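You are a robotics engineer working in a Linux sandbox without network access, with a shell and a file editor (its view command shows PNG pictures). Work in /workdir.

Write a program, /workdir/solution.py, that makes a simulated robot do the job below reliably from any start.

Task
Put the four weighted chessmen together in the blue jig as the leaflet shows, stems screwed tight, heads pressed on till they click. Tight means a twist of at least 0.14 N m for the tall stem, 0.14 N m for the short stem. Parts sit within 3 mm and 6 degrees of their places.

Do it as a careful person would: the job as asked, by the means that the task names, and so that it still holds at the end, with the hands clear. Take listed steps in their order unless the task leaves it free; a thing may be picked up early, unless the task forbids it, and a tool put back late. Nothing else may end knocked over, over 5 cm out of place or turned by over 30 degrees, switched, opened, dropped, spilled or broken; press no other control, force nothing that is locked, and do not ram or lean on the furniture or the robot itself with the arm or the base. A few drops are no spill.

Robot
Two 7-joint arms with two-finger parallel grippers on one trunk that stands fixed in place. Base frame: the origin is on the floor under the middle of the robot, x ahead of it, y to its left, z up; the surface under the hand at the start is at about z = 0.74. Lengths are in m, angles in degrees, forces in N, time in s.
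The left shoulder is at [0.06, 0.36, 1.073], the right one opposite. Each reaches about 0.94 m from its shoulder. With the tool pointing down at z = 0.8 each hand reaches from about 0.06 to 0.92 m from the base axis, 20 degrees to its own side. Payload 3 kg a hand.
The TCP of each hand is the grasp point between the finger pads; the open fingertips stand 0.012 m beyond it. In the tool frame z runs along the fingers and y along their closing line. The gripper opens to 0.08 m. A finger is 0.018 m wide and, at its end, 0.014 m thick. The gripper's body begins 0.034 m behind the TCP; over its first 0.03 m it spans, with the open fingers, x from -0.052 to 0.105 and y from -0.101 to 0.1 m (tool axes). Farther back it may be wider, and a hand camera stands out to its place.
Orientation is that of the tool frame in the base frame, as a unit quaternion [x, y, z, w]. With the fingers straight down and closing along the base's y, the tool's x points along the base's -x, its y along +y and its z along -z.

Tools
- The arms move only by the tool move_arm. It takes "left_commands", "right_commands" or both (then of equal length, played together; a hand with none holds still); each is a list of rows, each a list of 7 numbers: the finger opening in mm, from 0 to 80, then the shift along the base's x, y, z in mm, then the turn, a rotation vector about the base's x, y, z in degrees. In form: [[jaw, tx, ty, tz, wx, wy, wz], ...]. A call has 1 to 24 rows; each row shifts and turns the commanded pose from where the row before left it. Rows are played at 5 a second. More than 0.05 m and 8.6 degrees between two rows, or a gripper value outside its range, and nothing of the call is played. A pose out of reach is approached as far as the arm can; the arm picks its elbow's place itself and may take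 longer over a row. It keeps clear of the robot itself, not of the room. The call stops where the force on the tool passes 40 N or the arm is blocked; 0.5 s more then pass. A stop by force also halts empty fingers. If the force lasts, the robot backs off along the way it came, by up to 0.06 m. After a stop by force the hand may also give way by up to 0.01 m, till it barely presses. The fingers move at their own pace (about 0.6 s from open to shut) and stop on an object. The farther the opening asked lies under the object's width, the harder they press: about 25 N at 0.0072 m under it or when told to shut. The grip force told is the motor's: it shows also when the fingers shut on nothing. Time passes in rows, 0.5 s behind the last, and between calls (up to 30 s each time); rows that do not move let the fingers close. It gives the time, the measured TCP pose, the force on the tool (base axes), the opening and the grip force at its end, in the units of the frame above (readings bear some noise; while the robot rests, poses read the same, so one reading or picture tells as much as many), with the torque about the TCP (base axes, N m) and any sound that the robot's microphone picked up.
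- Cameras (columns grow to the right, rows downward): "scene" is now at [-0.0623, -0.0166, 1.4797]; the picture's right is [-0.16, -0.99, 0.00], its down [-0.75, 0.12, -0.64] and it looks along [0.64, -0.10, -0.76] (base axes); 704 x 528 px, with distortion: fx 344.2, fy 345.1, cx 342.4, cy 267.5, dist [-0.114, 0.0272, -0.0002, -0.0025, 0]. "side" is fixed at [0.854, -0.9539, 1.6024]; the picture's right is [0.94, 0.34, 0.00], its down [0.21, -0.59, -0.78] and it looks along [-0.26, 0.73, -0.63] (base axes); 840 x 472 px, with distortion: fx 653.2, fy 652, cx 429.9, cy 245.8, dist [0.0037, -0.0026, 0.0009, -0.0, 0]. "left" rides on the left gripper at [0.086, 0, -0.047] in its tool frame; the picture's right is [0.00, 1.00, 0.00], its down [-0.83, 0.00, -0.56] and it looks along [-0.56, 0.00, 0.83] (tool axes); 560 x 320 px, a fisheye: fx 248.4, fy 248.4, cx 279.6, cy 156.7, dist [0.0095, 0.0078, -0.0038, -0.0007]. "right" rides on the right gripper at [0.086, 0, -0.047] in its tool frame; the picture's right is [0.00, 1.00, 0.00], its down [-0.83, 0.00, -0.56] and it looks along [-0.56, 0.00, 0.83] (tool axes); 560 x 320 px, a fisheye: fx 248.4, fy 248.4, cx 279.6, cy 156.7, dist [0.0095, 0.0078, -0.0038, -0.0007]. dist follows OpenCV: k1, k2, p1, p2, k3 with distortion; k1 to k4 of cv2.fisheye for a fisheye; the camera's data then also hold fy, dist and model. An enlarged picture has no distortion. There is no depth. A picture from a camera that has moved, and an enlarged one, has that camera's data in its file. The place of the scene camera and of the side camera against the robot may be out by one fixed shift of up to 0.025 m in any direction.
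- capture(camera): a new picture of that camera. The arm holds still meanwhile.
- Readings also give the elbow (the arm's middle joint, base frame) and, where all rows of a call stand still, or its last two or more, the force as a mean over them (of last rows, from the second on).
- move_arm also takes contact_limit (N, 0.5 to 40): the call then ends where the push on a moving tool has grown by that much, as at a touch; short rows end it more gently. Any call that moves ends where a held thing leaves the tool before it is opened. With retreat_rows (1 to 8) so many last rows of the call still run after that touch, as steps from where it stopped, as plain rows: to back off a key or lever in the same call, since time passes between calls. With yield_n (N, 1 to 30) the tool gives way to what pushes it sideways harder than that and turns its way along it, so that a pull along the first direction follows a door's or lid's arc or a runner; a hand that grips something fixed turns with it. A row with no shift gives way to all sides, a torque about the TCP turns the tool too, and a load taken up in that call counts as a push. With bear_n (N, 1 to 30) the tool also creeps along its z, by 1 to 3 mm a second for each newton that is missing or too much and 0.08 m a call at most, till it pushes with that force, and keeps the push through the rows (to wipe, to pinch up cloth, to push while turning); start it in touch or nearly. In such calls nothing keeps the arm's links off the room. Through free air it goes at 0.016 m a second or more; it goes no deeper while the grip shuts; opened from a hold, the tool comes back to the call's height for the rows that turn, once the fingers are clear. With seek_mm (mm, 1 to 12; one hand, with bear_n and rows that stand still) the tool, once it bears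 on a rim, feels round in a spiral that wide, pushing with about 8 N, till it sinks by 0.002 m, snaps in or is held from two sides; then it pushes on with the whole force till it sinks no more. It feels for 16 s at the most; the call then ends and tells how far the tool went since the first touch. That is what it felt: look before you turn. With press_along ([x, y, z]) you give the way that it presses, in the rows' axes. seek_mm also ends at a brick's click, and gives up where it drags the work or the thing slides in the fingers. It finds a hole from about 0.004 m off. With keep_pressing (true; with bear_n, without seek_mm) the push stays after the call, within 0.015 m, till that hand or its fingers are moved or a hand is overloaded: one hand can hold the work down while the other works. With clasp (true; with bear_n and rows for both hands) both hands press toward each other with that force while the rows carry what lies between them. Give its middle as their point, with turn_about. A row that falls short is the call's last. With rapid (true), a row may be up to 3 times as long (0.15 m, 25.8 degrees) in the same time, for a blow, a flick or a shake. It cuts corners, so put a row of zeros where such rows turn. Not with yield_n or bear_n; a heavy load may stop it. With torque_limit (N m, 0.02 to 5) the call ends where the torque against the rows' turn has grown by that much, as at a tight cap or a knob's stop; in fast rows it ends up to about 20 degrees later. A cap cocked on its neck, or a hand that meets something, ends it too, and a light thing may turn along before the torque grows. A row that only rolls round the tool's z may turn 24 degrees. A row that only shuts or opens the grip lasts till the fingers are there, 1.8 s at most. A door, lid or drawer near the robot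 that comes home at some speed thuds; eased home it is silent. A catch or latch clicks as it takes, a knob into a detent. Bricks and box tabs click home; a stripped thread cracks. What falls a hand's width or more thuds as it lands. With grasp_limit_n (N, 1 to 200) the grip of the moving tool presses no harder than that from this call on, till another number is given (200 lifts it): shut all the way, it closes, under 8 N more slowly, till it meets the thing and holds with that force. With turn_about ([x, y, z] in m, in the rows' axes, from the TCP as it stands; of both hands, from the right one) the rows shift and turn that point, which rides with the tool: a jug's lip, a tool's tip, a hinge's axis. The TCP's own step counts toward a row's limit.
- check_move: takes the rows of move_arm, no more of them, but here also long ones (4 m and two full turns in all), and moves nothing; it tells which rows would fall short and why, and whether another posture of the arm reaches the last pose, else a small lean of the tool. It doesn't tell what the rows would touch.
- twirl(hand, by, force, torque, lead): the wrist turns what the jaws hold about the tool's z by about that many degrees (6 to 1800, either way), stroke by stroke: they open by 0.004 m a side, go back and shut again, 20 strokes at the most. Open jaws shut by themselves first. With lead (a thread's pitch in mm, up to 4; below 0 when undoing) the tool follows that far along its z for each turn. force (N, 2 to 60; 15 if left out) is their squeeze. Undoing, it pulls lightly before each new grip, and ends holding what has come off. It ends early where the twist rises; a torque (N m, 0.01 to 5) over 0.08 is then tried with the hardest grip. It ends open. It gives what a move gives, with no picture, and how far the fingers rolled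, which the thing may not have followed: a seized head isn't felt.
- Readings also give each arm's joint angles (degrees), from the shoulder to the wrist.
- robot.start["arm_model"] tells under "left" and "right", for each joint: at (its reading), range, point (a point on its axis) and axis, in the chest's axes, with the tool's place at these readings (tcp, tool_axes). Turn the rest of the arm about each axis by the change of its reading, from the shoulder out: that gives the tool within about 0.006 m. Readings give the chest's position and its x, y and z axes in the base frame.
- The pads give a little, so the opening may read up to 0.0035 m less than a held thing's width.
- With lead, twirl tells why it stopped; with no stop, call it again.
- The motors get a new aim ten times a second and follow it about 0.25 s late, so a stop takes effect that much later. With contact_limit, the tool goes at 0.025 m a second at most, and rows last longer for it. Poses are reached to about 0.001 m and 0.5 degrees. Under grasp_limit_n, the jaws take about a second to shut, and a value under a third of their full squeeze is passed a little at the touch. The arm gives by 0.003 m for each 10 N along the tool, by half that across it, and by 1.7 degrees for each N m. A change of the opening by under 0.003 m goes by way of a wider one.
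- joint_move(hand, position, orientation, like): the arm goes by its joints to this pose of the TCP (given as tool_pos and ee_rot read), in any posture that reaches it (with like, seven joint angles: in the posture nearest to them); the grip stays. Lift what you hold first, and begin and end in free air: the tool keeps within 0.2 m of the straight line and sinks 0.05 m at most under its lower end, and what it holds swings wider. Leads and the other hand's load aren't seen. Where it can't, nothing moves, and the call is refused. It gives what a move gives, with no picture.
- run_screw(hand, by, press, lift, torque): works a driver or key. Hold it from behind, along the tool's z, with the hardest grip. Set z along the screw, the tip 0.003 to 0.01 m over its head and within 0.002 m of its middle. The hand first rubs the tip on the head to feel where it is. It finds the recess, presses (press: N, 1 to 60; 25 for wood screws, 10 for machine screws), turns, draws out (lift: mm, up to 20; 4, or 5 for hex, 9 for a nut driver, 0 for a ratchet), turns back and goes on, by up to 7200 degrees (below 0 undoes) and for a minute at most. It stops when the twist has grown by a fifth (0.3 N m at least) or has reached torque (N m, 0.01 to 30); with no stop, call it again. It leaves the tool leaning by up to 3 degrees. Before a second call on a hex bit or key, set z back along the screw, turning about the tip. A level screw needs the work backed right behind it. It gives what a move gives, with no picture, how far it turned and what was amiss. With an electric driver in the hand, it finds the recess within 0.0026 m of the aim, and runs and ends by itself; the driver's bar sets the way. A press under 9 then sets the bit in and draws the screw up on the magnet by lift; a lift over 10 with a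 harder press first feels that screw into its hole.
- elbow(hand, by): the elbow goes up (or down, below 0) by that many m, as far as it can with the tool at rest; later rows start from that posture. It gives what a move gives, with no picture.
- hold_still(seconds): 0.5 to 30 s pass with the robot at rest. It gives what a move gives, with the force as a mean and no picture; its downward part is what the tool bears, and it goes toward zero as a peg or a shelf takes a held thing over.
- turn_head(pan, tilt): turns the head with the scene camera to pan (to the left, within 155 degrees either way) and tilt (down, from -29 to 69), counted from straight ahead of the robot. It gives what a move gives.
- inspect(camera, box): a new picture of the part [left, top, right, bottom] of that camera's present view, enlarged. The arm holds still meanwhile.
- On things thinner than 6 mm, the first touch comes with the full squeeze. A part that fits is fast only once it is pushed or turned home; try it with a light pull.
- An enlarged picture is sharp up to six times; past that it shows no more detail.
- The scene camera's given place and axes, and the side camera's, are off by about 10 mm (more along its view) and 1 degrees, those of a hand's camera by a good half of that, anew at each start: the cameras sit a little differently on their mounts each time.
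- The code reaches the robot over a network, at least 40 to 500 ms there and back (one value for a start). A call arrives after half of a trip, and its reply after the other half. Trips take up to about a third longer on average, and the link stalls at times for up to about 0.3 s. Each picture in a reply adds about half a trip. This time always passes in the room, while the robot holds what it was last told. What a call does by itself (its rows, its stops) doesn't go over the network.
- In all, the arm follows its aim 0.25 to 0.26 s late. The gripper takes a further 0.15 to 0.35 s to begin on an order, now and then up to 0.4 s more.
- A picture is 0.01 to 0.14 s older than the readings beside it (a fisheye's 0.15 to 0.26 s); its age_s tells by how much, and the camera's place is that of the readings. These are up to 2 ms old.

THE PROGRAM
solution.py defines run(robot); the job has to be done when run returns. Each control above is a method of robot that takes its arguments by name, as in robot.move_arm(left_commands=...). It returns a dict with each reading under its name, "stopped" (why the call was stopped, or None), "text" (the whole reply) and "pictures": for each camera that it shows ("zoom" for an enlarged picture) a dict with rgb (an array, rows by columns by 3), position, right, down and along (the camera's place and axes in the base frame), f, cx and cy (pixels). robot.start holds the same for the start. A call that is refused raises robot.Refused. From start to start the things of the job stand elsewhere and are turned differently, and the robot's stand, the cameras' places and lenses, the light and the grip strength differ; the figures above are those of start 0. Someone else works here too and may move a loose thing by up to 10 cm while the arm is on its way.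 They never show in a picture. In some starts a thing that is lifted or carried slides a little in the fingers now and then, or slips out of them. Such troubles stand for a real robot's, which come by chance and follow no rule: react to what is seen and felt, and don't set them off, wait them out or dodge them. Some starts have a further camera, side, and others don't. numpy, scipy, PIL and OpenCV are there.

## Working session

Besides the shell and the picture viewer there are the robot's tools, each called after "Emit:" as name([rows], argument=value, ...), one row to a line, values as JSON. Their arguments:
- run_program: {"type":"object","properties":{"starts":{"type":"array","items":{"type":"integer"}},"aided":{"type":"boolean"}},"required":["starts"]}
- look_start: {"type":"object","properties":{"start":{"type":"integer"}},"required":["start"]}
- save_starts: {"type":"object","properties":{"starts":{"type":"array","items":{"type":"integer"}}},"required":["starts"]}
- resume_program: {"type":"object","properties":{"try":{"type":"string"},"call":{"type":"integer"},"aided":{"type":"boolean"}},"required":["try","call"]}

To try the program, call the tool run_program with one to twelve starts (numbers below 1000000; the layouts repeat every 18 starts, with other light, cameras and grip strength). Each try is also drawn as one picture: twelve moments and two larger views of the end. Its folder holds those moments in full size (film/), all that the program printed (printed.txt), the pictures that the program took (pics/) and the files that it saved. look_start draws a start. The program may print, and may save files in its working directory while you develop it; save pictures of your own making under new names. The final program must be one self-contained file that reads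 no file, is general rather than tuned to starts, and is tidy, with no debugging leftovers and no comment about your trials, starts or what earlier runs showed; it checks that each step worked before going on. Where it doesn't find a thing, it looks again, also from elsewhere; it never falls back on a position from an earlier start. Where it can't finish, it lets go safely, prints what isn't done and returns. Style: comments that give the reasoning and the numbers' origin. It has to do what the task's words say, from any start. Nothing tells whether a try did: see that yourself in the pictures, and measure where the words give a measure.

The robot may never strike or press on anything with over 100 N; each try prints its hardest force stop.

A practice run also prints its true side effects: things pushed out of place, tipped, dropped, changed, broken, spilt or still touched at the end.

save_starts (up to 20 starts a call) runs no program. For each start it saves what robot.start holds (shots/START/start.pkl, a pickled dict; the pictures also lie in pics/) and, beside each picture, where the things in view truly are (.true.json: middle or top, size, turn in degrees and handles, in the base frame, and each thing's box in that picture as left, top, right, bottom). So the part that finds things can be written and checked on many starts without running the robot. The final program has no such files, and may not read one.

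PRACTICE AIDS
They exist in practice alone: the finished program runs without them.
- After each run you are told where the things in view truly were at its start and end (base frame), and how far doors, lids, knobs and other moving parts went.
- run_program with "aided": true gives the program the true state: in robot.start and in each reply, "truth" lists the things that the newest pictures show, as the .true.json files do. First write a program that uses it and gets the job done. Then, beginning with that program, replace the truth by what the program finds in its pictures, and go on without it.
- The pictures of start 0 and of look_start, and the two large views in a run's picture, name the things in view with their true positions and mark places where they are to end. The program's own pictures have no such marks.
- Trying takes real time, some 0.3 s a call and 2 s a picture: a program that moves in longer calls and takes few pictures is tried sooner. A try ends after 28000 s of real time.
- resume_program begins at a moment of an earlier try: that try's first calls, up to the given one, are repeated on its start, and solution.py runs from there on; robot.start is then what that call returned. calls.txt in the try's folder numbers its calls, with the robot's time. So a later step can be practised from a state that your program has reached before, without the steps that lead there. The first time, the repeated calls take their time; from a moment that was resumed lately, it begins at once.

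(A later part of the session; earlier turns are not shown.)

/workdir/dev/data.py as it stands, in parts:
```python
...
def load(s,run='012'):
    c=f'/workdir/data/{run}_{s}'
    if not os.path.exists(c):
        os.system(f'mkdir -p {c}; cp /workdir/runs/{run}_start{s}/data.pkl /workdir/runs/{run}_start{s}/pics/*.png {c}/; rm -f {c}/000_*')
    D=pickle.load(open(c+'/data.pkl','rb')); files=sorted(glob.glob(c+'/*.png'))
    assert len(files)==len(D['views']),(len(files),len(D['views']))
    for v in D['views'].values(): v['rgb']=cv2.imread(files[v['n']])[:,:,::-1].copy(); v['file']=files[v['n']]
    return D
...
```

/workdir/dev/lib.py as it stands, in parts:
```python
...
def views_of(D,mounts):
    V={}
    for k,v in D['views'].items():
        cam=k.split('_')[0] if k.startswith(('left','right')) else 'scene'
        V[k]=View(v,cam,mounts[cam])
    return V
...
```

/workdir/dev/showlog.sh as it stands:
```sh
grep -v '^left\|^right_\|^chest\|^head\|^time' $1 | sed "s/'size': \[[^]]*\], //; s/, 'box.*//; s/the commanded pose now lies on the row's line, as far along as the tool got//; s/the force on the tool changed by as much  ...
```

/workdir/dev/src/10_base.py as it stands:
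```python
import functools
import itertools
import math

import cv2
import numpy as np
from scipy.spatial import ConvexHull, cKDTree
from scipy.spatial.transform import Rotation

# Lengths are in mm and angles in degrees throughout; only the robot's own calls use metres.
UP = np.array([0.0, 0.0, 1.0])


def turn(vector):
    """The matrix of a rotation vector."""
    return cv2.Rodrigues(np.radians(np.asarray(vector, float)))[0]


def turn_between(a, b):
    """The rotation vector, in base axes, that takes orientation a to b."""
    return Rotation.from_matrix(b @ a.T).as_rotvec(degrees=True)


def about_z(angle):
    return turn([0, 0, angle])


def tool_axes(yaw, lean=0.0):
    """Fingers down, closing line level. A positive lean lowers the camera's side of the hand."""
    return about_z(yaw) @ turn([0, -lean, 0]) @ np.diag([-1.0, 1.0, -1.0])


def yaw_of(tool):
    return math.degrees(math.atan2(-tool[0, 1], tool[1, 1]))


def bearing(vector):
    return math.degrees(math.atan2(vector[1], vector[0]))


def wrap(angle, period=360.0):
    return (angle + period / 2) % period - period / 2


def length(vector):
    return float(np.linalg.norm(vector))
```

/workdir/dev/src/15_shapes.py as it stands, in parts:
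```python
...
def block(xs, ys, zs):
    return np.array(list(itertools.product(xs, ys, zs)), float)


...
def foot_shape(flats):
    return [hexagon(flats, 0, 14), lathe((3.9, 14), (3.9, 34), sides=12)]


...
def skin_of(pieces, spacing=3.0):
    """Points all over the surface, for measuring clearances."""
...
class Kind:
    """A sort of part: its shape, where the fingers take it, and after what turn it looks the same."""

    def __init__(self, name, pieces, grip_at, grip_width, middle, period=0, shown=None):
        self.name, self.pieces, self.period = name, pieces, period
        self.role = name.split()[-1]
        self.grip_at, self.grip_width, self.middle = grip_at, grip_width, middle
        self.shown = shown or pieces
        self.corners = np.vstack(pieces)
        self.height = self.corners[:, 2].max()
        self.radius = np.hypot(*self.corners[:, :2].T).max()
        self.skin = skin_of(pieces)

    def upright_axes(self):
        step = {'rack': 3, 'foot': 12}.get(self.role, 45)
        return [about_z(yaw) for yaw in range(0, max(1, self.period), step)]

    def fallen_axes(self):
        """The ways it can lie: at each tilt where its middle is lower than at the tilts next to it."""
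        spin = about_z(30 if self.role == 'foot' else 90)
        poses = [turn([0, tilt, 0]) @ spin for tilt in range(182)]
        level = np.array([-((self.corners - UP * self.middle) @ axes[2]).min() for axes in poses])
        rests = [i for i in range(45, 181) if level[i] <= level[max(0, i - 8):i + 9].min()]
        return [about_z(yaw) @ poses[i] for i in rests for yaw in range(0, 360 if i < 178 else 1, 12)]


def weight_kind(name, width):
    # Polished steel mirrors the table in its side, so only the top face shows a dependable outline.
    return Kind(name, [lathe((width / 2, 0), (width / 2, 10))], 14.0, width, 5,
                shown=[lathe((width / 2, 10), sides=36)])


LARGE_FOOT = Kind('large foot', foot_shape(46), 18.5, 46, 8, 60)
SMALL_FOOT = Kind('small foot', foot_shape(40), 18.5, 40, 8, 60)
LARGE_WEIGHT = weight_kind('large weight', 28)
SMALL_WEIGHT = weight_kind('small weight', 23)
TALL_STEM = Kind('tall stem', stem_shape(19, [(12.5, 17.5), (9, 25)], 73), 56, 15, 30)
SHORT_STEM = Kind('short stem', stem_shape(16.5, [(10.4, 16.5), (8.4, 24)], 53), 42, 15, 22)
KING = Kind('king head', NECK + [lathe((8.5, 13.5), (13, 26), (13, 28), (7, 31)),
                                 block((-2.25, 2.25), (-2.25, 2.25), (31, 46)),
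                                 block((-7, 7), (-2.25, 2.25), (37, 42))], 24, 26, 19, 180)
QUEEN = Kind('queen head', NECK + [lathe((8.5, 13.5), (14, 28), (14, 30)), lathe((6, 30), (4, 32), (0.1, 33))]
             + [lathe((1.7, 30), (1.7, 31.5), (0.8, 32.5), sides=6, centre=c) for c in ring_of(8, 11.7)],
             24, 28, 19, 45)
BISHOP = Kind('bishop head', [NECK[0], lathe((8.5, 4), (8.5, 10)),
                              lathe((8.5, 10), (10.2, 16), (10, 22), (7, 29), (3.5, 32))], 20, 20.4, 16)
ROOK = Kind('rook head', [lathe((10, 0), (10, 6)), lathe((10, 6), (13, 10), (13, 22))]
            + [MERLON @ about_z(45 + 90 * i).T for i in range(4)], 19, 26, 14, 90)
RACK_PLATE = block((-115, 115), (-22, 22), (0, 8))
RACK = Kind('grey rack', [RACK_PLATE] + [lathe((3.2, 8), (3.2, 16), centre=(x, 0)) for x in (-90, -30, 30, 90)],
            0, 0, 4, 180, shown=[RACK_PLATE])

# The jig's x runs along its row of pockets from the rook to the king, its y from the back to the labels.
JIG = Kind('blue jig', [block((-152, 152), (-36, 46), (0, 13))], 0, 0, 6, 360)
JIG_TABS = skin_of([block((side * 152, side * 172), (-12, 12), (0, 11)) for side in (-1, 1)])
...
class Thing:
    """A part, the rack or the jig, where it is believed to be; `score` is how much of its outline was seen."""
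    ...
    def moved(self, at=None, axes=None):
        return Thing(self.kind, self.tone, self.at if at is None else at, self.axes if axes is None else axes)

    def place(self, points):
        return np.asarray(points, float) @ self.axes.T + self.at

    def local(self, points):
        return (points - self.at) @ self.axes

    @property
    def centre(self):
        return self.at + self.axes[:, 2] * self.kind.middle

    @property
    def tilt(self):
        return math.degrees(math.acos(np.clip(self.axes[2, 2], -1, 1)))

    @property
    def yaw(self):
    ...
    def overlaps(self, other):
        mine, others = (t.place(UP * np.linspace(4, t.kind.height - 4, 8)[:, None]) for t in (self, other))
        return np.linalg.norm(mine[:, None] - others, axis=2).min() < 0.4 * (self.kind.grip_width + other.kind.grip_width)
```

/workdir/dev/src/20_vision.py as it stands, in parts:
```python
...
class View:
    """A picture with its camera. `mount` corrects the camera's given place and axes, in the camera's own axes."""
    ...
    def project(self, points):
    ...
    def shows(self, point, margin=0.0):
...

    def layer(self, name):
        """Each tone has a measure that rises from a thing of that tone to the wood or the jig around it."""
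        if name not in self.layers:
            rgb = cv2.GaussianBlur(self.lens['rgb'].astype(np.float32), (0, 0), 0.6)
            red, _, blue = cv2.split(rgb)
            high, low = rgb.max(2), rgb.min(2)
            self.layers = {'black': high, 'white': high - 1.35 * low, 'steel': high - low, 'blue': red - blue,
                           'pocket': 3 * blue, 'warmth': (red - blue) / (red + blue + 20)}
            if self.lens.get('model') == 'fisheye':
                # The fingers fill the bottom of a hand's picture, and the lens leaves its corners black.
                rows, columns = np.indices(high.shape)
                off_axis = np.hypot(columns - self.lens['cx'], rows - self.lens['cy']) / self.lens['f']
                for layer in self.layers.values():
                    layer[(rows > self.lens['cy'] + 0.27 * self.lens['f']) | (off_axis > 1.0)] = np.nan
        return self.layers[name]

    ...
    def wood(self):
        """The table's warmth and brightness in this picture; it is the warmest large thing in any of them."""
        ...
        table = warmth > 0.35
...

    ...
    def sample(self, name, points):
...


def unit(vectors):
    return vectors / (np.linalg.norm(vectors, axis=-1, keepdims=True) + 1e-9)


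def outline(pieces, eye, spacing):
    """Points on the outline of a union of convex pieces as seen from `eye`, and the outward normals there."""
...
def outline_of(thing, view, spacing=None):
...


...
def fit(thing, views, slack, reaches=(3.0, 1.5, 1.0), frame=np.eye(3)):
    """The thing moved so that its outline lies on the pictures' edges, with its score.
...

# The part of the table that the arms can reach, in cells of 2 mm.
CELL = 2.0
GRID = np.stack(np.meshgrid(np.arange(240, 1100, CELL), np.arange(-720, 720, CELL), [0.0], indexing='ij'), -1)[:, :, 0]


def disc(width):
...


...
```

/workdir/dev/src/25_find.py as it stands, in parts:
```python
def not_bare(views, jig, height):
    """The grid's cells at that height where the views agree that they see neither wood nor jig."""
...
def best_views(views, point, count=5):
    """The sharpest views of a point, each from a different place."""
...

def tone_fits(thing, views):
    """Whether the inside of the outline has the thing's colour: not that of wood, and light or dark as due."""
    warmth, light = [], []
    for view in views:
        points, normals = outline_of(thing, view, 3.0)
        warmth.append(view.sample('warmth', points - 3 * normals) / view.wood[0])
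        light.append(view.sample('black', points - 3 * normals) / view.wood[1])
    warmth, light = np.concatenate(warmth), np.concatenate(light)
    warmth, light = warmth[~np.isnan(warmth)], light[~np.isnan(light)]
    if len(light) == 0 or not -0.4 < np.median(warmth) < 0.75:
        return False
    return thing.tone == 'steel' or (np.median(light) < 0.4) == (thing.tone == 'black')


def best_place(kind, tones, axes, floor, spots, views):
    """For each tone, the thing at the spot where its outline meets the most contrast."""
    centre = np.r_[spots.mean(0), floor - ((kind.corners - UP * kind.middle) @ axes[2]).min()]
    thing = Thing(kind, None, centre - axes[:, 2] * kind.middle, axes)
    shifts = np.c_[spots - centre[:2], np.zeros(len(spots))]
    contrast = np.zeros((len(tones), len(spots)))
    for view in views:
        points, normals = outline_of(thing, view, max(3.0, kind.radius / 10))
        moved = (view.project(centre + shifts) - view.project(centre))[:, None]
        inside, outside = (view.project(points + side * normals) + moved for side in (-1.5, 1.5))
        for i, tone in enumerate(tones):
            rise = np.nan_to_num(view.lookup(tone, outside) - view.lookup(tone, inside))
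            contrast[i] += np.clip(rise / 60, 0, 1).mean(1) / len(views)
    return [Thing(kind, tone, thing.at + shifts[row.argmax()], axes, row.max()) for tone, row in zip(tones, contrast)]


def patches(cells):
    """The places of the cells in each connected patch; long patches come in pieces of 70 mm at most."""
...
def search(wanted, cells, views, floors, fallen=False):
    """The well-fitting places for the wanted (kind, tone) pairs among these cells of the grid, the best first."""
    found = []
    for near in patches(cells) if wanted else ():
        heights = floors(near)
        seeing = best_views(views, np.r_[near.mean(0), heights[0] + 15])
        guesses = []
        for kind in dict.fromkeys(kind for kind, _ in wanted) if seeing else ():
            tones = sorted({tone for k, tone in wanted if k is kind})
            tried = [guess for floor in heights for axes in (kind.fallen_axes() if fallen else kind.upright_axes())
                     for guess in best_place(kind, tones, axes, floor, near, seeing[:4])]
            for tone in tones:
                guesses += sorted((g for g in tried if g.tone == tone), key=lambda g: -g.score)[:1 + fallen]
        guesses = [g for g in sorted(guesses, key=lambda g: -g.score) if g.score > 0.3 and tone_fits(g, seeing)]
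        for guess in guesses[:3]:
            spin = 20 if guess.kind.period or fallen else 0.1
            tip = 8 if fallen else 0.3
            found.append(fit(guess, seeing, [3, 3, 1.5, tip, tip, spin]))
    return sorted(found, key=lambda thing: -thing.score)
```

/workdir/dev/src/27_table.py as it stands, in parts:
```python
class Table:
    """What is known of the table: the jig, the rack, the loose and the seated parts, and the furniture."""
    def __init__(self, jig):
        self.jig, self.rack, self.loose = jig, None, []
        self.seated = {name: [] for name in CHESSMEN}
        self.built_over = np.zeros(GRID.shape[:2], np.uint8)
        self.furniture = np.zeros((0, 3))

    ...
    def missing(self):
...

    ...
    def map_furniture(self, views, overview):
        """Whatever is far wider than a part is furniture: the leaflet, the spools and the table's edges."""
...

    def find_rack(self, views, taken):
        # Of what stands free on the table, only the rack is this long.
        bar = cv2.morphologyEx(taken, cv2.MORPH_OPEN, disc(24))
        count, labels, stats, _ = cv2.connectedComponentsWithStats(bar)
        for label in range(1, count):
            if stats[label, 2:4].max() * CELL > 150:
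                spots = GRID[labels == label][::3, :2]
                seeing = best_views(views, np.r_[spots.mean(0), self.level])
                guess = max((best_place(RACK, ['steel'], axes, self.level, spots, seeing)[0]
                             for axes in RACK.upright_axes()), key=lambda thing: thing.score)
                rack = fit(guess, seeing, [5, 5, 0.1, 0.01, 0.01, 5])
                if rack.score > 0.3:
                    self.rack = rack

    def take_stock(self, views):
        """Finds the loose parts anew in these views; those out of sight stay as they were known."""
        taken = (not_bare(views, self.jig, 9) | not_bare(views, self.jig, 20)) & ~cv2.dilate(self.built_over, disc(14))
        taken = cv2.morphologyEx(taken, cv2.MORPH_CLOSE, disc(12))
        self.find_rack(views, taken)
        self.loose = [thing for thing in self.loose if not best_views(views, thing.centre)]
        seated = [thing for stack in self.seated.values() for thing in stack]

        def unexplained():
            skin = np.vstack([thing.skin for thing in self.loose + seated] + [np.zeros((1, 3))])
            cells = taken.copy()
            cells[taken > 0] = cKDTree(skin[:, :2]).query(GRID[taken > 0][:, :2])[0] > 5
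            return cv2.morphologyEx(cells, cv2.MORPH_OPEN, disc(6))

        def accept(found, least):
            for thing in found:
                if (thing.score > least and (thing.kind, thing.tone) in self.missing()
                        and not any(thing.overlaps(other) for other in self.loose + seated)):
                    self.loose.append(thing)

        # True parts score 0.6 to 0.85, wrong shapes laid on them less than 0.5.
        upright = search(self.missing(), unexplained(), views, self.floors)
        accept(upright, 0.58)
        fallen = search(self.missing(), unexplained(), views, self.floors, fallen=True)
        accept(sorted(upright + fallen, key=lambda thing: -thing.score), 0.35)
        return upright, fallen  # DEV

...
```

```bash
cd /workdir; for r in 009 010 011; do echo == $r; bash dev/showlog.sh runs/${r}_start0/log.txt | grep -v 'truth\|settled' | cut -c1-330 | tail -42; done | head -90
```

```text
== 009
  10.8 l grip [477.2 100.8 758.5] F [0.4, -1.3, -0.1] T [0.03, 0.0, 0.0] o 0.0452 []
  13.0 l lifted [476.6 100.5 881.4] F [-0.9, -0.1, 0.3] T [-0.03, 0.0, 0.01] o 0.0452 []
  19.1 l down, home 766.5 [594.5  63.9 771.6] F [-0.2, 0.4, -0.8] T [-0.02, -0.03, 0.0] o 0.0452 ["stopped in row 5 (left hand): contact; "]
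  36.6 l seek [598.   64.1 771. ] F [0.9, 0.6, 7.2] T [-0.02, -0.18, 0.06] o 0.0452 ['the left tool went since the first touch: [0.0027, 0.0005, -0.0006]']
  38.5 l grip [597.8  64.1 771. ] F [-0.3, -0.9, 0.9] T [0.01, 0.02, -0.02] o 0.0584 []
  51.5 l grip [624.6 199.  753.4] F [0.2, 1.2, -0.2] T [-0.01, 0.0, 0.03] o 0.0269 []
  53.6 l lifted [623.6 198.3 875.3] F [0.6, -0.3, -1.0] T [-0.01, 0.03, -0.01] o 0.0269 []
  63.4 l down, home 775.4 [593.4  65.2 796.4] F [0.1, -0.8, 0.0] T [0.02, 0.02, -0.03] o 0.0272 ["stopped in row 3 (left hand): contact; "]
  67.4 l seek [594.7  65.1 781.9] F [0.8, 0.0, 0.5] T [-0.03, -0.01, -0.02] o 0.0272 ['the left tool went since the first touch: [0.0013, -0.0004, -0.0067]', 'stopped in row 2 (left hand): it sank and bears again, or is held from two sides; the commanded pose 
  68.6 l grip [594.6  65.1 781.8] F [0.4, 0.5, 0.4] T [-0.03, -0.01, -0.01] o 0.0399 []
  82.3 r grip [ 554.1 -399.2  797.3] F [1.1, -0.2, 0.6] T [0.01, -0.01, 0.02] o 0.0141 []
  84.0 r lifted [ 554.6 -398.5  881.6] F [0.3, -0.1, -0.5] T [0.04, 0.0, -0.01] o 0.0141 []
  96.8 r down, home 819.3 [595.2  65.5 834.1] F [0.9, 0.3, 0.1] T [-0.02, -0.08, 0.02] o 0.0141 ["stopped in row 7 (right hand): contact; "]
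 114.3 r seek [597.7  63.7 829.5] F [1.0, 0.9, 3.7] T [-0.07, -0.09, -0.01] o 0.0141 ['the right tool went since the first touch: [0.0025, -0.0016, -0.0041]']
 164.1 r twirl [595.   62.9 830.8] F [-0.1, -0.6, -0.4] T [0.03, 0.02, -0.01] o 0.0234 ['fingers rolled: 720.0', 'strokes: 6']
[37.6, 40.6, 0.8, 95.9, -0.8, 42.9, 39.1]
 219.0 r twirl [593.5  63.2 830.4] F [0.2, -0.3, 0.1] T [-0.02, 0.03, -0.02] o 0.0236 ['fingers rolled: 720.0', 'strokes: 5']
[42.5, 40.6, -4.5, 96.4, 3.7, 42.6, 67.0]
 275.3 r twirl [593.2  63.3 827.6] F [0.0, 0.2, -0.5] T [0.0, 0.02, 0.02] o 0.0347 ['fingers rolled: 627.0', 'strokes: 6', 'stopped: the twist at the wrist rose to the torque asked for']
[17.6, 44.2, 24.2, 94.9, -24.3, 46.1, -64.7]
== 010
  43.0 l lifted [623.8 200.2 879.4] F [0.0, 0.0, -0.1] T [-0.02, 0.0, 0.0] o 0.027 []
  50.8 l down, home 777.0 [594.6  64.4 777. ] F [-0.1, -0.2, 0.0] T [-0.01, 0.02, 0.03] o 0.027 ["stopped in row 13 (left hand): contact; "]
  52.6 l grip [594.6  64.4 777. ] F [0.5, 0.0, -0.5] T [-0.04, 0.0, 0.03] o 0.0402 []
  70.5 r grip [ 553.7 -398.7  795.7] F [-0.5, 0.2, 0.1] T [-0.01, 0.03, -0.02] o 0.0143 []
  72.1 r lifted [ 554.2 -398.4  881.9] F [0.2, -0.5, 0.7] T [-0.02, -0.01, 0.04] o 0.0143 []
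  85.3 r down, home 817.7 [593.8  64.8 827.5] F [0.2, -0.3, 0.6] T [-0.06, 0.0, 0.0] o 0.0143 ["stopped in row 9 (right hand): contact; "]
  87.4 r bear [594.   64.8 827.3] F [-1.5, -0.8, 3.8] T [-0.08, 0.08, -0.02] o 0.0143 []
  89.8 r bear turn [589.4  67.2 822.3] F [5.7, -1.9, 0.0] T [-0.05, -0.34, 0.07] o 0.0149 ['right hand out of reach, approached as far as the arm can: row 6 (row 6: joint 7 at its end (1 is at the shoulder); short by 0.0 m and 6.0 degrees)', 'stopped in row 6 
right hand out of reach, approached as far as the arm can: row 6 (row 6: joint 7 at its end (1 is at the shoulder); short by 0.0 m and 6.0 degrees)
right joints allow a turn about the tool's z of: [0.0, -360.0]
stops so far: 1, the hardest at 47 N
stopped in row 6 (right hand): the force on the tool passed its limit at 47 N (the readings are from after the stop); the commanded pose is now the measured one
 148.1 r twirl [594.5  63.6 819.2] F [-0.2, -0.6, 0.0] T [0.0, 0.01, -0.02] o 0.0244 ['fingers rolled: 720.0', 'strokes: 6']
[25.7, 43.8, 14.5, 93.5, -13.2, 45.9, -34.8]
 184.2 r twirl [596.1  64.4 818.1] F [-0.5, 0.1, 0.2] T [-0.03, 0.0, 0.01] o 0.0243 ['fingers rolled: 345.0', 'strokes: 5', 'stopped: the twist at the wrist rose to the torque asked for']
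[22.6, 45.0, 18.4, 92.5, -17.3, 47.1, -43.7]
 200.6 l grip [645.6  94.  765.4] F [-0.2, -1.1, 2.7] T [-0.07, 0.02, 0.02] o 0.0244 []
 202.5 l lifted [648.2  95.6 880. ] F [0.7, -0.2, -0.5] T [0.0, 0.01, 0.02] o 0.0244 []
 209.8 l down, home 860.4 [594.7  63.7 864.9] F [1.3, -1.0, -0.9] T [-0.03, 0.02, 0.0] o 0.0244 ["stopped in row 7 (left hand): contact; "]
 210.9 l press [594.7  63.6 864.6] F [-0.7, -0.2, 1.1] T [0.03, -0.01, 0.01] o 0.0244 []
 211.7 l press [594.6  63.6 864.5] F [-0.3, 0.1, 2.6] T [0.01, -0.03, 0.0] o 0.0244 []
 212.6 l press [594.9  63.9 864.5] F [-0.3, 0.0, 4.5] T [-0.01, 0.02, -0.04] o 0.0244 []
 213.4 l press [595.3  63.2 863.7] F [-1.5, 0.8, 7.7] T [0.04, 0.04, -0.02] o 0.0244 []
 214.3 l press [595.3  63.1 863.6] F [-1.3, 1.1, 7.5] T [0.0, 0.0, 0.0] o 0.0244 []
 215.1 l press [594.9  63.6 863.1] F [-2.0, -0.7, 8.4] T [-0.01, 0.03, -0.03] o 0.0244 []
 216.0 l press [595.3  63.6 862.9] F [-1.8, 0.0, 10.7] T [0.01, 0.08, 0.02] o 0.0244 []
 216.8 l press [594.8  63.9 860.8] F [-0.5, -0.6, 7.8] T [-0.02, -0.01, 0.0] o 0.0244 []
 217.7 l press [595.   63.5 859.8] F [-1.5, 0.5, 7.7] T [0.03, 0.03, -0.01] o 0.0244 ['heard: snap']
 218.5 l press [595.2  63.8 859.7] F [-1.6, 0.0, 7.5] T [0.0, 0.04, -0.01] o 0.0244 []
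 219.4 l press [595.3  63.6 858.8] F [-1.9, -0.8, 10.1] T [0.04, 0.06, 0.0] o 0.0244 []
 220.2 l press [595.5  63.5 858.8] F [-3.2, 0.3, 11.6] T [0.0, 0.09, 0.02] o 0.0244 []
 221.1 l press [595.8  63.4 858.8] F [-3.7, -0.5, 13.1] T [0.04, 0.11, 0.01] o 0.0244 []
 221.9 l press [595.4  63.4 858.7] F [-2.7, 1.0, 14.8] T [0.02, 0.1, 0.02] o 0.0244 []
 223.6 l still [595.4  63.3 858.7] F [-3.5, 0.2, 15.3] T [0.06, 0.1, 0.01] o 0.0244 []
 224.4 l relax [595.4  63.8 858.9] F [-1.4, -1.1, 3.2] T [-0.04, 0.04, 0.01] o 0.0244 []
 225.5 l turn [595.   64.4 859.4] F [-0.7, -0.7, 0.9] T [0.02, -0.01, -0.04] o 0.0244 []
 226.6 l pull [594.9  64.3 859.4] F [-0.4, -0.3, -0.3] T [-0.02, 0.06, -0.02] o 0.0244 []
 227.4 l pull [594.8  64.4 859.8] F [-0.6, -1.1, -1.3] T [-0.06, 0.02, 0.0] o 0.0244 []
 228.3 l pull [594.9  64.8 860.6] F [0.1, 0.3, 0.0] T [-0.05, -0.01, 0.0] o 0.0244 []
 229.1 l pull [594.6  64.  861.2] F [-0.3, -0.5, -0.7] T [0.04, 0.01, 0.02] o 0.0244 []
 230.0 l pull [595.8  63.7 861.9] F [0.8, 0.3, -0.4] T [-0.02, -0.03, 0.01] o 0.0244 []
 231.8 l grip [595.9  63.7 863. ] F [-0.7, 0.9, -0.8] T [0.05, -0.01, 0.0] o 0.0444 []
== 011
 173.3 r start [595.4  62.8 820.4] F [-0.1, 0.5, 0.0] T [0.04, -0.03, 0.0] o 0.0242 ['taken']
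 174.7 r grip [595.4  62.8 820.4] F [0.3, 0.8, 0.6] T [-0.01, -0.02, 0.0] o 0.0142 []
 176.8 r still [595.4  62.8 820.4] F [-0.1, 0.2, -0.3] T [-0.01, 0.0, -0.01] o 0.0142 []
 178.6 r turn [595.3  62.8 820.4] F [0.3, -1.4, 0.2] T [-0.01, 0.0, 0.21] o 0.0142 []
 180.7 r turn [595.2  62.8 820.5] F [-0.6, 0.7, 0.1] T [0.01, 0.01, 0.18] o 0.0143 []
 182.8 r turn [595.5  62.6 820.6] F [0.3, -1.5, 0.1] T [-0.01, -0.05, 0.15] o 0.0143 []
 184.8 r turn [595.2  62.7 820.6] F [-0.4, 0.2, -0.5] T [0.03, 0.04, 0.14] o 0.0144 []
 186.9 r turn [595.4  62.9 820.7] F [-1.0, -2.8, 0.3] T [-0.09, 0.05, 0.1] o 0.0144 []
 189.0 r turn [595.1  63.2 820.7] F [-0.7, 0.4, -0.4] T [0.0, 0.0, 0.07] o 0.0143 []
 190.4 r grip [595.1  63.1 820.7] F [0.0, 0.9, 0.3] T [0.0, 0.0, -0.01] o 0.0238 []
 213.5 r twirl 0.20 [594.9  62.4 820.9] F [0.5, -0.4, 0.2] T [0.01, -0.06, 0.01] o 0.0239 ['fingers rolled: 120.0', 'strokes: 2']
 235.7 r twirl 0.25 [595.9  61.1 820.4] F [-0.9, -0.5, 0.3] T [-0.02, -0.01, 0.04] o 0.0244 ['fingers rolled: 120.0', 'strokes: 2']
 258.4 r twirl 0.30 [596.   61.1 820.5] F [0.0, 0.9, -0.3] T [-0.01, -0.01, 0.0] o 0.0244 ['fingers rolled: 120.0', 'strokes: 2']
 280.6 r twirl 0.35 [596.1  61.2 820.7] F [-0.2, 0.3, 0.7] T [0.02, 0.0, -0.02] o 0.0244 ['fingers rolled: 120.0', 'strokes: 2']
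 301.6 r twirl 0.40 [596.9  61.7 820.8] F [0.2, -0.6, -0.4] T [-0.02, 0.0, 0.01] o 0.0244 ['fingers rolled: 120.0', 'strokes: 2']
 322.6 r twirl 0.50 [596.6  61.6 820.4] F [-0.5, -0.7, -0.6] T [-0.01, -0.01, -0.04] o 0.0243 ['fingers rolled: 120.0', 'strokes: 2']
 343.5 r twirl 0.60 [597.   62.1 820.5] F [0.3, -0.5, 0.3] T [0.01, -0.05, 0.02] o 0.0247 ['fingers rolled: 120.0', 'strokes: 2']
 365.6 r twirl 0.80 [595.6  62.5 820.5] F [-0.6, -0.1, 0.3] T [0.0, 0.01, -0.02] o 0.0247 ['fingers rolled: 120.0', 'strokes: 2']
```

```bash
cd /workdir/dev/src; cat > 30_arm.py <<'E'


# ---------------------------------------------------------------------------------------------------------
# Moving. The fingers' closing line always stays level, so a pose is five numbers: x, y, z, yaw and lean.

class Trouble(Exception):
    """A step did not go as planned; the job looks again and tries anew."""


class Arm:
    """One arm's kinematics, readings and plain moves."""

    def __init__(self, robot, side):
        self.robot, self.side, self.jaw = robot, side, 80.0
        start = robot.start
        model = start['arm_model'][side]
        chest, origin = np.array(start['chest axes']).T, np.array(start['chest position']) * 1000
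        self.zero, self.limits = np.array(model['at']), np.array(model['range'])
        self.pivots = np.array(model['point']) * 1000 @ chest.T + origin
        self.hinges = np.array(model['axis']) @ chest.T
        self.tip = chest @ model['tcp'] * 1000 + origin, chest @ np.array(model['tool_axes']).T
        self.shoulder = self.pivots[0]
        # The arms are mirror images: the last joint counts the yaw one way on the left, the other on the right.
        self.roll_sign = -np.sign(self.hinges[6] @ self.tip[1][:, 2])
        self.read(start)

    def forward(self, joints):
        """TCP, tool axes and the Jacobian (per radian) at these joint angles."""
        spin, shift, hinges, pivots = np.eye(3), np.zeros(3), [], []
        for hinge, pivot, angle in zip(self.hinges, self.pivots, joints - self.zero):
            hinges.append(spin @ hinge)
            pivots.append(spin @ pivot + shift)
            spin = spin @ turn(hinge * angle)
            shift = pivots[-1] - spin @ pivot
        tcp = spin @ self.tip[0] + shift
        return tcp, spin @ self.tip[1], np.hstack([np.cross(hinges, tcp - np.array(pivots)), hinges]).T

    def wrist(self, pose):
        """The wrist's middle: 207 behind the TCP and 88 beside the tool's axis, toward the shoulder."""
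        along = tool_axes(*pose[3:])[:, 2]
        behind = pose[:3] - 207 * along
        inward = unit((self.shoulder - behind) * [1, 1, 0])
        return behind + 88 * unit(inward - along * (inward @ along))

    def unwound(self, pose):
        """The same pose with the one count of its yaw that lies within the last joint's range."""
        middle = bearing(pose[:3] - self.shoulder) + self.roll_sign * self.limits[6].mean()
        return np.r_[pose[:3], middle + wrap(pose[3] - middle), pose[4]]

    def posture(self, pose, bend=46.0, spare_roll=25.0):
        """Joint angles for a pose with the elbow straight up (third joint at zero), or None.

        The arm is at full stretch with the elbow at 27 degrees; `bend` keeps it short of that. The last
        joint keeps some of its range in hand, since rows let the arm drift out of this posture."""
        if length(self.wrist(pose) - self.shoulder) > 735:
            return None
        heading, axes = bearing(pose[:3] - self.shoulder), tool_axes(*pose[3:])
        joints = np.array([heading * self.hinges[0, 2], 25, 0, 100, 0, 70, wrap(pose[3] - heading) * self.roll_sign])
        free, scale = [0, 1, 3, 4, 5, 6], np.array([300, 300, 300, 1, 1, 1])
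        for _ in range(25):
            at, axes_at, jacobian = self.forward(joints)
            error = np.r_[pose[:3] - at, np.radians(turn_between(axes_at, axes))] / scale
            if length(error) < 2e-3:
                break
            j = jacobian[:, free] / scale[:, None]
            step = np.degrees(np.linalg.solve(j.T @ j + 1e-4 * np.eye(6), j.T @ error))
            joints[free] += step * min(1.0, 25 / abs(step).max())
        else:
            return None
        middle = self.limits[6].mean()
        joints[6] = middle + wrap(joints[6] - middle)
        spare = np.minimum(joints - self.limits[:, 0], self.limits[:, 1] - joints)
        return joints if spare[:6].min() > 8 and spare[6] > spare_roll and joints[3] > bend else None

    def clockwise_range(self):
        """How far the last joint can still turn the tool clockwise, seen from above."""
        return abs(self.limits[6, int(self.roll_sign < 0)] - self.joints[6])

    def read(self, reply):
        def reading(name):
            return np.array(reply[f'{self.side}_{name}'])
        self.stopped, self.text = reply.get('stopped'), reply.get('text', '')
        self.at, self.axes = reading('tool_pos') * 1000, Rotation.from_quat(reading('ee_rot')).as_matrix()
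        self.joints, self.opening = reading('joint angles'), float(reading('opening')) * 1000
        self.force, self.torque = reading('wrist_force'), reading('wrist_torque')
        expected = bearing(self.at - self.shoulder) + self.roll_sign * self.joints[6]
        self.pose = np.r_[self.at, expected + wrap(yaw_of(self.axes) - expected), lean_of(self.axes[2])]
        dev_reply(self, reply)  # DEV

    def play(self, rows, **options):
        """Plays rows of (shift, turn); returns why they were stopped, or None."""
        for i in range(0, len(rows), 24):
            batch = [[float(v) for v in (self.jaw, *row)] for row in rows[i:i + 24]]
            self.read(self.robot.move_arm(**{f'{self.side}_commands': batch}, **options))
            if self.stopped:
                break
        return self.stopped

    def follow(self, poses, step=40.0, **options):
        """Moves through free air by straight legs; to be stopped there or to fall short is trouble."""
        rows, at, axes = [], self.at, self.axes
        for pose in poses:
            to, to_axes = pose[:3], tool_axes(*pose[3:])
            shift, spin = to - at, turn_between(axes, to_axes)
            count = max(1, math.ceil(length(shift) / step), math.ceil(length(spin) / 8.5))
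            rows += [np.r_[shift, spin] / count] * count
            at, axes = to, to_axes
        if self.play(rows, **options):
            raise Trouble(f'the {self.side} hand was stopped: {self.stopped}')
        if length(self.at - at) > 12 or length(turn_between(self.axes, axes)) > 4:
            raise Trouble(f'the {self.side} hand fell short of its pose')

    def go_to_height(self, z, step=40.0, **options):
        self.follow([np.r_[self.at[:2], z, self.pose[3:]]], step, **options)

    def settle(self, pose, point=np.zeros(3)):
        """Brings a point of the tool to within 0.4 mm of where it is at that pose.

        The joints stick and slip by about 0.6 mm, so each round takes up only 70 % of the error."""
        axes = tool_axes(*pose[3:])
        for _ in range(6):
            spin, shift = turn_between(self.axes, axes), pose[:3] + (axes - self.axes) @ point - self.at
            if length(spin) < 0.6 and length(shift[:2]) < 0.4 and abs(shift[2]) < 1.0:
                return
            spin *= 0.7 * (length(spin) > 0.3)
            if self.play([np.r_[0.7 * (shift - (turn(spin) - np.eye(3)) @ self.axes @ point), spin]]):
                raise Trouble(f'the {self.side} hand was stopped: {self.stopped}')

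    def rest(self, seconds=0.5):
        self.read(self.robot.hold_still(seconds=seconds))

    def set_jaw(self, opening):
        self.jaw = min(80.0, opening)
        self.play([np.zeros(6)])
E
cat > 35_room.py <<'E'


@functools.lru_cache
def hand_boxes(opening):
    """The hand as boxes (low corner, high corner) in the tool frame, measured in pictures of it.

    The fingertips reach 1.5 farther here than they do, and the bulky parts 4, which keeps them off things."""
    half = opening / 2
    finger = np.array([[(-9, half, -8), (9, half + 15, 13)], [(-11, half, -17), (11, half + 21, -8)],
                       [(-11, half, -35), (11, half + 27, -17)]])
    body, plug = [(-31, -102, -110), (31, 102, -31)], [(-52, -17, -82), (0, 17, -40)]
    camera, flange = [(0, -20, -82), (112, 20, -43)], [(-95, -48, -160), (95, 48, -104)]
    return np.vstack([finger, np.sort(finger * [1, -1, 1], axis=1), [body, plug, camera, flange]])


WRIST_BOX = np.array([[(-75, -75, -75), (75, 75, 75)]])


class Room:
    """The tops of everything on the table, for finding how low the hand may go."""

    def __init__(self, table, without=()):
        points = table.obstacles(without)
        points = points[np.argsort(-points[:, 2])]
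        self.tops = points[np.unique(np.rint(points[:, :2] / 3), axis=0, return_index=True)[1]]
        self.tree, self.level = cKDTree(self.tops[:, :2]), table.level

    def lift_for(self, origin, axes, boxes, margin):
        """How far these boxes, widened by the margin, have to rise to be above everything (below 0: may sink)."""
        middle, half = boxes.mean(1), np.ptp(boxes, axis=1) / 2
        lift = self.level - origin[2] - (middle @ axes[2] - half @ abs(axes[2])).min()
        half = half + [margin, margin, 0]
        span = (abs(middle @ axes[:2].T) + half @ abs(axes[:2].T)).max(0)
        near = self.tops[self.tree.query_ball_point(origin[:2], length(span))]
        # As the boxes rise, each point passes through them on a straight line; it's clear once it has left.
        sink = np.where(abs(axes[2]) < 1e-6, 1e-6, axes[2])
        passing, stay = ((near - origin) @ axes - middle[:, None]) / sink, (half / abs(sink))[:, None]
        enter, leave = (passing - stay).max(-1), (passing + stay).min(-1)
        return leave[enter < leave].max(initial=lift)

    def lift_needed(self, arm, pose, opening, margin, held=None):
        axes = tool_axes(*pose[3:])
        lift = max(self.lift_for(pose[:3], axes, hand_boxes(round(opening)), margin),
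                   self.lift_for(arm.wrist(pose), np.eye(3), WRIST_BOX, margin))
        if held:
            part = held.from_frame(pose[:3], axes)
            lift = max(lift, self.lift_for(part.at, part.axes, part.kind.box, margin))
        return lift

    def pose_cost(self, arm, pose, opening):
        """What it costs, counted in mm of travel, to work at this pose; infinite where it can't be done.

        Near neighbours cost most; then come a stretched arm, a lean and a last joint near its end."""
        joints = arm.posture(pose, bend=36)
        if joints is None:
            return math.inf
        cost = (40 * max(0, 48 - joints[3]) + 2 * max(0, 80 - joints[3]) + 6 * abs(pose[4])
                + max(0, abs(joints[6] - arm.limits[6].mean()) - 90))
        for margin, crowding in ((3.5, math.inf), (6, 400), (9, 150), (14, 50)):
            if self.lift_needed(arm, pose, opening, margin) > 0:
                return cost + crowding
        return cost


class Hand(Arm):
    """An arm with its camera, moving among the things on the table."""

    def __init__(self, robot, side, cameras):
        super().__init__(robot, side)
        self.cameras, self.parked = cameras, False
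        self.held = None  # the part in the fingers, in the tool's frame

    def part(self):
        return self.held.from_frame(self.at, self.axes)

    def park(self):
        """Up and out to the side, where the head's camera sees past it; this also resets the arm's posture."""
        if not self.parked:
            pose = np.array([380, math.copysign(480, self.shoulder[1]), 1130, 0, 0])
            # The swing may sink by 50, and the highest thing on the table stands 290 above it.
            inward = self.at[:2] - self.shoulder[:2]
            inward *= min(1.0, 620 / length(inward))
            self.go_to_height(max(self.at[2], 900))
            self.follow([np.r_[self.shoulder[:2] + inward, max(self.at[2], 1000), self.pose[3], 0]])
            self.read(self.robot.joint_move(
                hand=self.side, position=(pose[:3] / 1000).tolist(), like=self.posture(pose).tolist(),
                orientation=Rotation.from_matrix(tool_axes(0)).as_quat().tolist()))
            self.parked = True

    def routes(self, goal):
        """The ways to a pose: straight, bowed to either side, or turning the tool where the arm is at ease."""
        start, goal = self.pose, self.unwound(goal)
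        across = np.r_[about_z(90)[:2, :2] @ unit((goal - start)[:2]), 0, 0, 0]
        yield [start, goal]
        for bow in (60, -60, 130, -130) if self.held else ():
            yield [start, (2 * start + goal) / 3 + bow * across, (start + 2 * goal) / 3 + bow * across, goal]
        at_ease = self.shoulder[:2] + 560 * unit(((start + goal)[:3] / 2 - self.shoulder)[:2])
        middle = np.r_[at_ease, min(start[2], goal[2]), (start[3] + goal[3]) / 2, 0]
        yield [start, np.r_[middle[:3], start[3:]], middle, np.r_[middle[:3], goal[3:]], goal]

    def path_over(self, room, corners):
        """One pose for each row along these corners, each high enough to pass; None if the arm can't follow."""
        stride, margin, gap = (20, 18, 10) if self.held else (36, 28, 22)
        path = np.vstack([np.linspace(a, b, 1 + math.ceil(max(length((b - a)[:3]) / stride, length((b - a)[3:]) / 8)))
                          for a, b in zip(corners, corners[1:])])
        path = path[np.r_[True, abs(np.diff(path, axis=0)).max(1) > 1e-6]]
        opening = self.opening if self.held else max(self.opening, self.jaw)
        lowest = np.array([pose[2] + room.lift_needed(self, pose, opening, margin, self.held) + gap for pose in path])
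        # The arm cuts corners, so it climbs a row early and comes down a row late, by 25 a row.
        rows_apart = abs(np.subtract.outer(*[np.arange(len(path))] * 2))
        lowest = (lowest - 25 * np.maximum(rows_apart - 1, 0)).max(1)
        # A part is carried low, so that it does not fall far if it slips.
        path[:, 2] = lowest if self.held else np.maximum(lowest, path[:, 2])
        path[-1, 2] = max(path[-1, 2], corners[-1][2])
        followed = all(self.posture(pose, bend=33, spare_roll=10) is not None for pose in path[:1:-2])
        return path if followed else None

    def travel(self, room, goal):
        """Goes to the pose, or to as near above it as the things around allow."""
        paths = (path for path in (self.path_over(room, corners) for corners in self.routes(goal)) if path is not None)
        if self.held:
            path = min(paths, key=lambda p: (p[:, 2] - room.level + 30).sum(), default=None)
        else:
            path = next(paths, None)
        if path is None:
            raise Trouble(f'the {self.side} hand has no way to {goal.round()}')
        self.parked = False
        if path[0, 2] > self.at[2] + 2:
            self.go_to_height(path[0, 2], 15 if self.held else 30)
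        if len(path) > 1 or path[0, 2] < self.at[2] - 2:
            self.follow(path[min(1, len(path) - 1):], 45)

    def descend(self, pose, point=np.zeros(3)):
        """Lines up over the pose and sinks to it, ready to stop at a touch."""
        self.settle(np.r_[pose[:2], self.at[2], pose[3:]], point)
        if self.at[2] > pose[2] + 3:
            self.go_to_height(pose[2] + 1.5, 5, contact_limit=6)
        self.settle(pose, point)

    def touch_down(self, depth):
        """Sinks slowly by that much or till the held part bears on something."""
        count = math.ceil(depth / 2)
        self.play([np.r_[0, 0, -depth / count, 0, 0, 0]] * count, contact_limit=4)
        self.check_grip()

    def check_grip(self):
        if self.opening < 8:
            raise Trouble(f'the {self.held} has slipped out of the fingers')

    def let_go(self, opening):
        self.set_jaw(opening)
        self.held = None
        if self.opening < self.jaw - 2:
            self.rest()

    def viewpoint(self, target, yaw, lean, distance):
        """The pose from which the camera looks straight at the target from that far."""
        return np.r_[target - tool_axes(yaw, lean) @ (CAMERA_PLACE + distance * CAMERA_ALONG), yaw, lean]

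    def look(self, thing=None):
        """The camera's whole picture and, for a thing, an enlarged one. Pictures lag, so the arm rests first."""
        self.rest()
        whole = self.cameras.capture(self.side)
        if thing is None:
            return whole
        reach = max(thing.kind.radius, thing.kind.height / 2) + 14
        return whole, self.cameras.enlarge(whole, thing.place(UP * thing.kind.height / 2) + block(*[(-reach, reach)] * 3) / 1.3)
E
python3 - <<'E'
import re
p='10_base.py'; s=open(p).read()
s=s.replace('''def bearing(vector):''','''def lean_of(up):
    """The tool's lean, from the upward direction in its frame."""
    return math.degrees(math.atan2(-up[0], -up[2]))


def bearing(vector):''')
s=s.replace('''    return float(np.linalg.norm(vector))
''','''    return float(np.linalg.norm(vector))


def unit(vectors):
    return vectors / (np.linalg.norm(vectors, axis=-1, keepdims=True) + 1e-9)
''')
open(p,'w').write(s)
p='20_vision.py'; s=open(p).read()
s=s.replace('''def unit(vectors):
    return vectors / (np.linalg.norm(vectors, axis=-1, keepdims=True) + 1e-9)


''','''# The hand cameras' place and line of sight in the tool frame, from the robot's description.
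CAMERA_PLACE, CAMERA_ALONG = np.array([86.0, 0, -47]), np.array([-0.56, 0, 0.83])


class Cameras:
    def __init__(self, robot):
        self.robot = robot
        self.mounts = {camera: np.zeros(6) for camera in ('scene', 'left', 'right')}

    def capture(self, camera):
        return self.view(self.robot.capture(camera=camera), camera, camera)

    def enlarge(self, whole, points):
        """An enlarged picture of the part of the present view that holds these points."""
        pixels = whole.project(points)
        low = np.clip(pixels.min(0), 0, whole.size - 40)
        high = np.clip(pixels.max(0), low + 40, whole.size)
        return self.view(self.robot.inspect(camera=whole.camera, box=[*map(float, low), *map(float, high)]),
                         'zoom', whole.camera)

    def view(self, reply, name, camera):
        dev_picture(reply, name, camera)  # DEV
        return View(reply['pictures'][name], camera, self.mounts[camera])


''')
s=s.replace("""                           'pocket': 3 * blue,""","""                           'pocket': 3 * blue,""")
open(p,'w').write(s)
p='15_shapes.py'; s=open(p).read()
s=s.replace('''    """A sort of part: its shape, where the fingers take it, and after what turn it looks the same."""

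    def __init__(self, name, pieces, grip_at, grip_width, middle, period=0, shown=None):
        self.name, self.pieces, self.period = name, pieces, period
        self.role = name.split()[-1]
        self.grip_at, self.grip_width, self.middle = grip_at, grip_width, middle
''','''    """A sort of part. `grip` holds the height of the TCP and that of the band which the pads touch, `middle` is
    the height of its centre of mass, and after a turn by `period` it looks the same (0: after any turn)."""

    def __init__(self, name, pieces, grip, grip_width, middle, period=0, shown=None):
        self.name, self.pieces, self.period = name, pieces, period
        self.role = name.split()[-1]
        (self.grip_at, self.band), self.grip_width, self.middle = grip, grip_width, middle
''')
s=s.replace('''        self.skin = skin_of(pieces)
''','''        self.skin = skin_of(pieces)
        self.box = np.array([[self.corners.min(0), self.corners.max(0)]])
''')
s=s.replace("14.0, width, 5,","(14, 6.5), width, 5,").replace("foot_shape(46), 18.5,","foot_shape(46), (18.5, 10.5),").replace("foot_shape(40), 18.5,","foot_shape(40), (18.5, 10.5),")
s=s.replace("73), 56, 15, 30)","73), (55, 53), 15, 30)").replace("53), 42, 15, 22)","53), (38.5, 37), 15, 22)")
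s=s.replace("(37, 42))], 24, 26, 19, 180)","(37, 42))], (25, 27), 26, 19, 180)").replace("             24, 28, 19, 45)","             (26, 28), 28, 19, 45)")
s=s.replace("(3.5, 32))], 20, 20.4, 16)","(3.5, 32))], (20, 18), 20.4, 16)").replace("range(4)], 19, 26, 14, 90)","range(4)], (19, 16), 26, 14, 90)")
s=s.replace("            0, 0, 4, 180,","            (0, 0), 0, 4, 180,").replace("(0, 13))], 0, 0, 6, 360)","(0, 13))], (0, 0), 0, 6, 360)")
s=s.replace('''    @property
    def centre(self):''','''    def in_frame(self, origin, axes):
        return self.moved((self.at - origin) @ axes, axes.T @ self.axes)

    def from_frame(self, origin, axes):
        return self.moved(origin + axes @ self.at, axes @ self.axes)

    @property
    def centre(self):''')
open(p,'w').write(s)

p='25_find.py'; s=open(p).read()
a=s.index('def tone_fits'); b=s.index('def best_place')
s=s[:a]+'''def colours_inside(thing, views):
    """Warmth and brightness, as shares of the wood's, of points just inside the thing's outline."""
    colours = [np.zeros((0, 2))]
    for view in views:
        points, normals = outline_of(thing, view, 3.0)
        colours.append(np.c_[view.sample('warmth', points - 3 * normals),
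                             view.sample('black', points - 3 * normals)] / view.wood)
    colours = np.vstack(colours)
    return colours[~np.isnan(colours).any(1)].T


def tone_fits(thing, views):
    """Black parts show 0.14 to 0.35 of the wood's brightness and white ones over 0.75; only black ones, which
    mirror the table, come near its warmth."""
    warmth, light = colours_inside(thing, views)
    if len(light) == 0:
        return False
    if thing.tone == 'black':
        return np.median(light) < 0.5
    return -0.4 < np.median(warmth) < 0.65 and (thing.tone == 'steel' or np.median(light) > 0.5)


def has_gone(thing, view):
    """Whether the view shows bare wood where the thing should be. What hides it doesn't look like wood."""
    if not view.shows(thing.centre, 30):
        return False
    warmth, light = colours_inside(thing, [view])
    return len(light) > 5 and np.mean((warmth > 0.75) & (light > 0.6)) > 0.85


'''+s[b:]
s=s.replace('''            found.append(fit(guess, seeing, [3, 3, 1.5, tip, tip, spin]))
''','''            found.append(fit(guess, seeing, [3, 3, 1.5 if fallen else 0.7, tip, tip, spin]))
''')
open(p,'w').write(s)

p='27_table.py'; s=open(p).read()
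a=s.index('    def find_rack'); 
s=s[:a]+'''    def find_rack(self, views, taken):
        # Of what stands free on the table, only the rack is this long.
        bar = cv2.morphologyEx(taken, cv2.MORPH_OPEN, disc(24))
        count, labels, stats, _ = cv2.connectedComponentsWithStats(bar)
        found = []
        for label in range(1, count):
            spots = GRID[labels == label][::3, :2]
            seeing = best_views(views, np.r_[spots.mean(0), self.level])
            if stats[label, 2:4].max() * CELL > 150 and seeing:
                guess = max((best_place(RACK, ['steel'], axes, self.level, spots, seeing)[0]
                             for axes in RACK.upright_axes()), key=lambda thing: thing.score)
                found.append(fit(guess, seeing, [5, 5, 0.1, 0.01, 0.01, 5]))
        self.rack = max((rack for rack in found if rack.score > 0.35), key=lambda rack: rack.score, default=self.rack)

    def take_stock(self, views, least=0.5):
        """Looks for the missing parts in these views, and notes the patches that no known part explains."""
        taken = (not_bare(views, self.jig, 9) | not_bare(views, self.jig, 20)) & ~cv2.dilate(self.built_over, disc(14))
        taken = cv2.morphologyEx(taken, cv2.MORPH_CLOSE, disc(12)) & REACHED
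        self.find_rack(views, taken)

        def unexplained():
            skin = np.vstack([thing.skin for thing in self.parts()] + [np.zeros((1, 3))])
            cells = taken.copy()
            cells[taken > 0] = cKDTree(skin[:, :2]).query(GRID[taken > 0][:, :2])[0] > 5
            return cv2.morphologyEx(cells, cv2.MORPH_OPEN, disc(6))

        def accept(found, least):
            for thing in sorted(found, key=lambda thing: -thing.score):
                if (thing.score > least and (thing.kind, thing.tone) in self.missing()
                        and not any(thing.overlaps(other) for other in self.parts())):
                    self.loose.append(thing)

        # True parts score 0.6 to 0.85, wrong shapes laid on them less than 0.5.
        upright = search(self.missing(), unexplained(), views, self.floors)
        accept(upright, 0.58)
        fallen = search(self.missing(), unexplained(), views, self.floors, fallen=True)
        accept(upright + fallen, least)
        self.unknown = sorted(patches(unexplained()), key=len, reverse=True) if self.missing() else []
        return upright, fallen  # DEV

    def parts(self):
        return self.loose + [thing for stack in self.seated.values() for thing in stack]

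    def obstacles(self, without=()):
        # A patch that isn't explained may be a part as high as a tall stem.
        unknown = [np.c_[patch, np.full(len(patch), self.level + TALL_STEM.height)] for patch in self.unknown]
        things = [thing.skin for thing in (self.jig, self.rack, *self.parts()) if thing and thing not in without]
        return np.vstack(things + unknown + [self.jig.place(JIG_TABS), self.furniture])
'''
s=s.replace("self.jig, self.rack, self.loose = jig, None, []","self.jig, self.rack, self.loose, self.unknown = jig, None, [], []")
open(p,'w').write(s)
p='20_vision.py'; s=open(p).read()
s=s.replace('''# The part of the table that the arms can reach, in cells of 2 mm.
CELL = 2.0
GRID = np.stack(np.meshgrid(np.arange(240, 1100, CELL), np.arange(-720, 720, CELL), [0.0], indexing='ij'), -1)[:, :, 0]
''','''# The table in cells of 2 mm, and those of them that a leaning hand can reach.
CELL = 2.0
GRID = np.stack(np.meshgrid(np.arange(240, 1100, CELL), np.arange(-720, 720, CELL), [0.0], indexing='ij'), -1)[:, :, 0]
REACHED = (np.hypot(GRID[..., 0] - 60, abs(GRID[..., 1]) - 360) < 960).astype(np.uint8)
''')
open(p,'w').write(s)
E
cd ..; OMP_NUM_THREADS=1 python3 - <<'E'
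import sys; sys.path.insert(0,'/workdir/dev')
open('/workdir/dev/src/12_dev.py','w').write('''def dev_reply(*a): pass  # DEV
def dev_picture(*a): pass  # DEV
''')
from lib import *
import pickle
cal=pickle.load(open('/workdir/data/cal012.pkl','rb'))
for s in (15,16):
    D=load(s); at,ax,mounts=cal[s][:3]; V=views_of(D,mounts)
    use=[v for k,v in V.items() if k.startswith('tile') or k[-5:-1]=='_sur' or k=='scene']
    W=Table(Thing(JIG,'blue',at,ax)); W.map_furniture(use,V['scene']); W.take_stock(use)
    print(s,[(str(t),t.at.round(),round(t.tilt),round(bearing(t.axes[:,2])),round(t.score,2)) for t in W.loose if t.tilt>10],W.missing(),W.rack.at)
E
```

```text
15 [('black queen head', array([769.,  -3., 750.]), 81, -5, 0.74)] [] [ 740.58432273 -109.36285659  740.94247831]
16 [('black queen head', array([ 691., -218.,  751.]), 82, 177, 0.73)] [] [ 720.89930477 -168.42472372  740.72581705]
```

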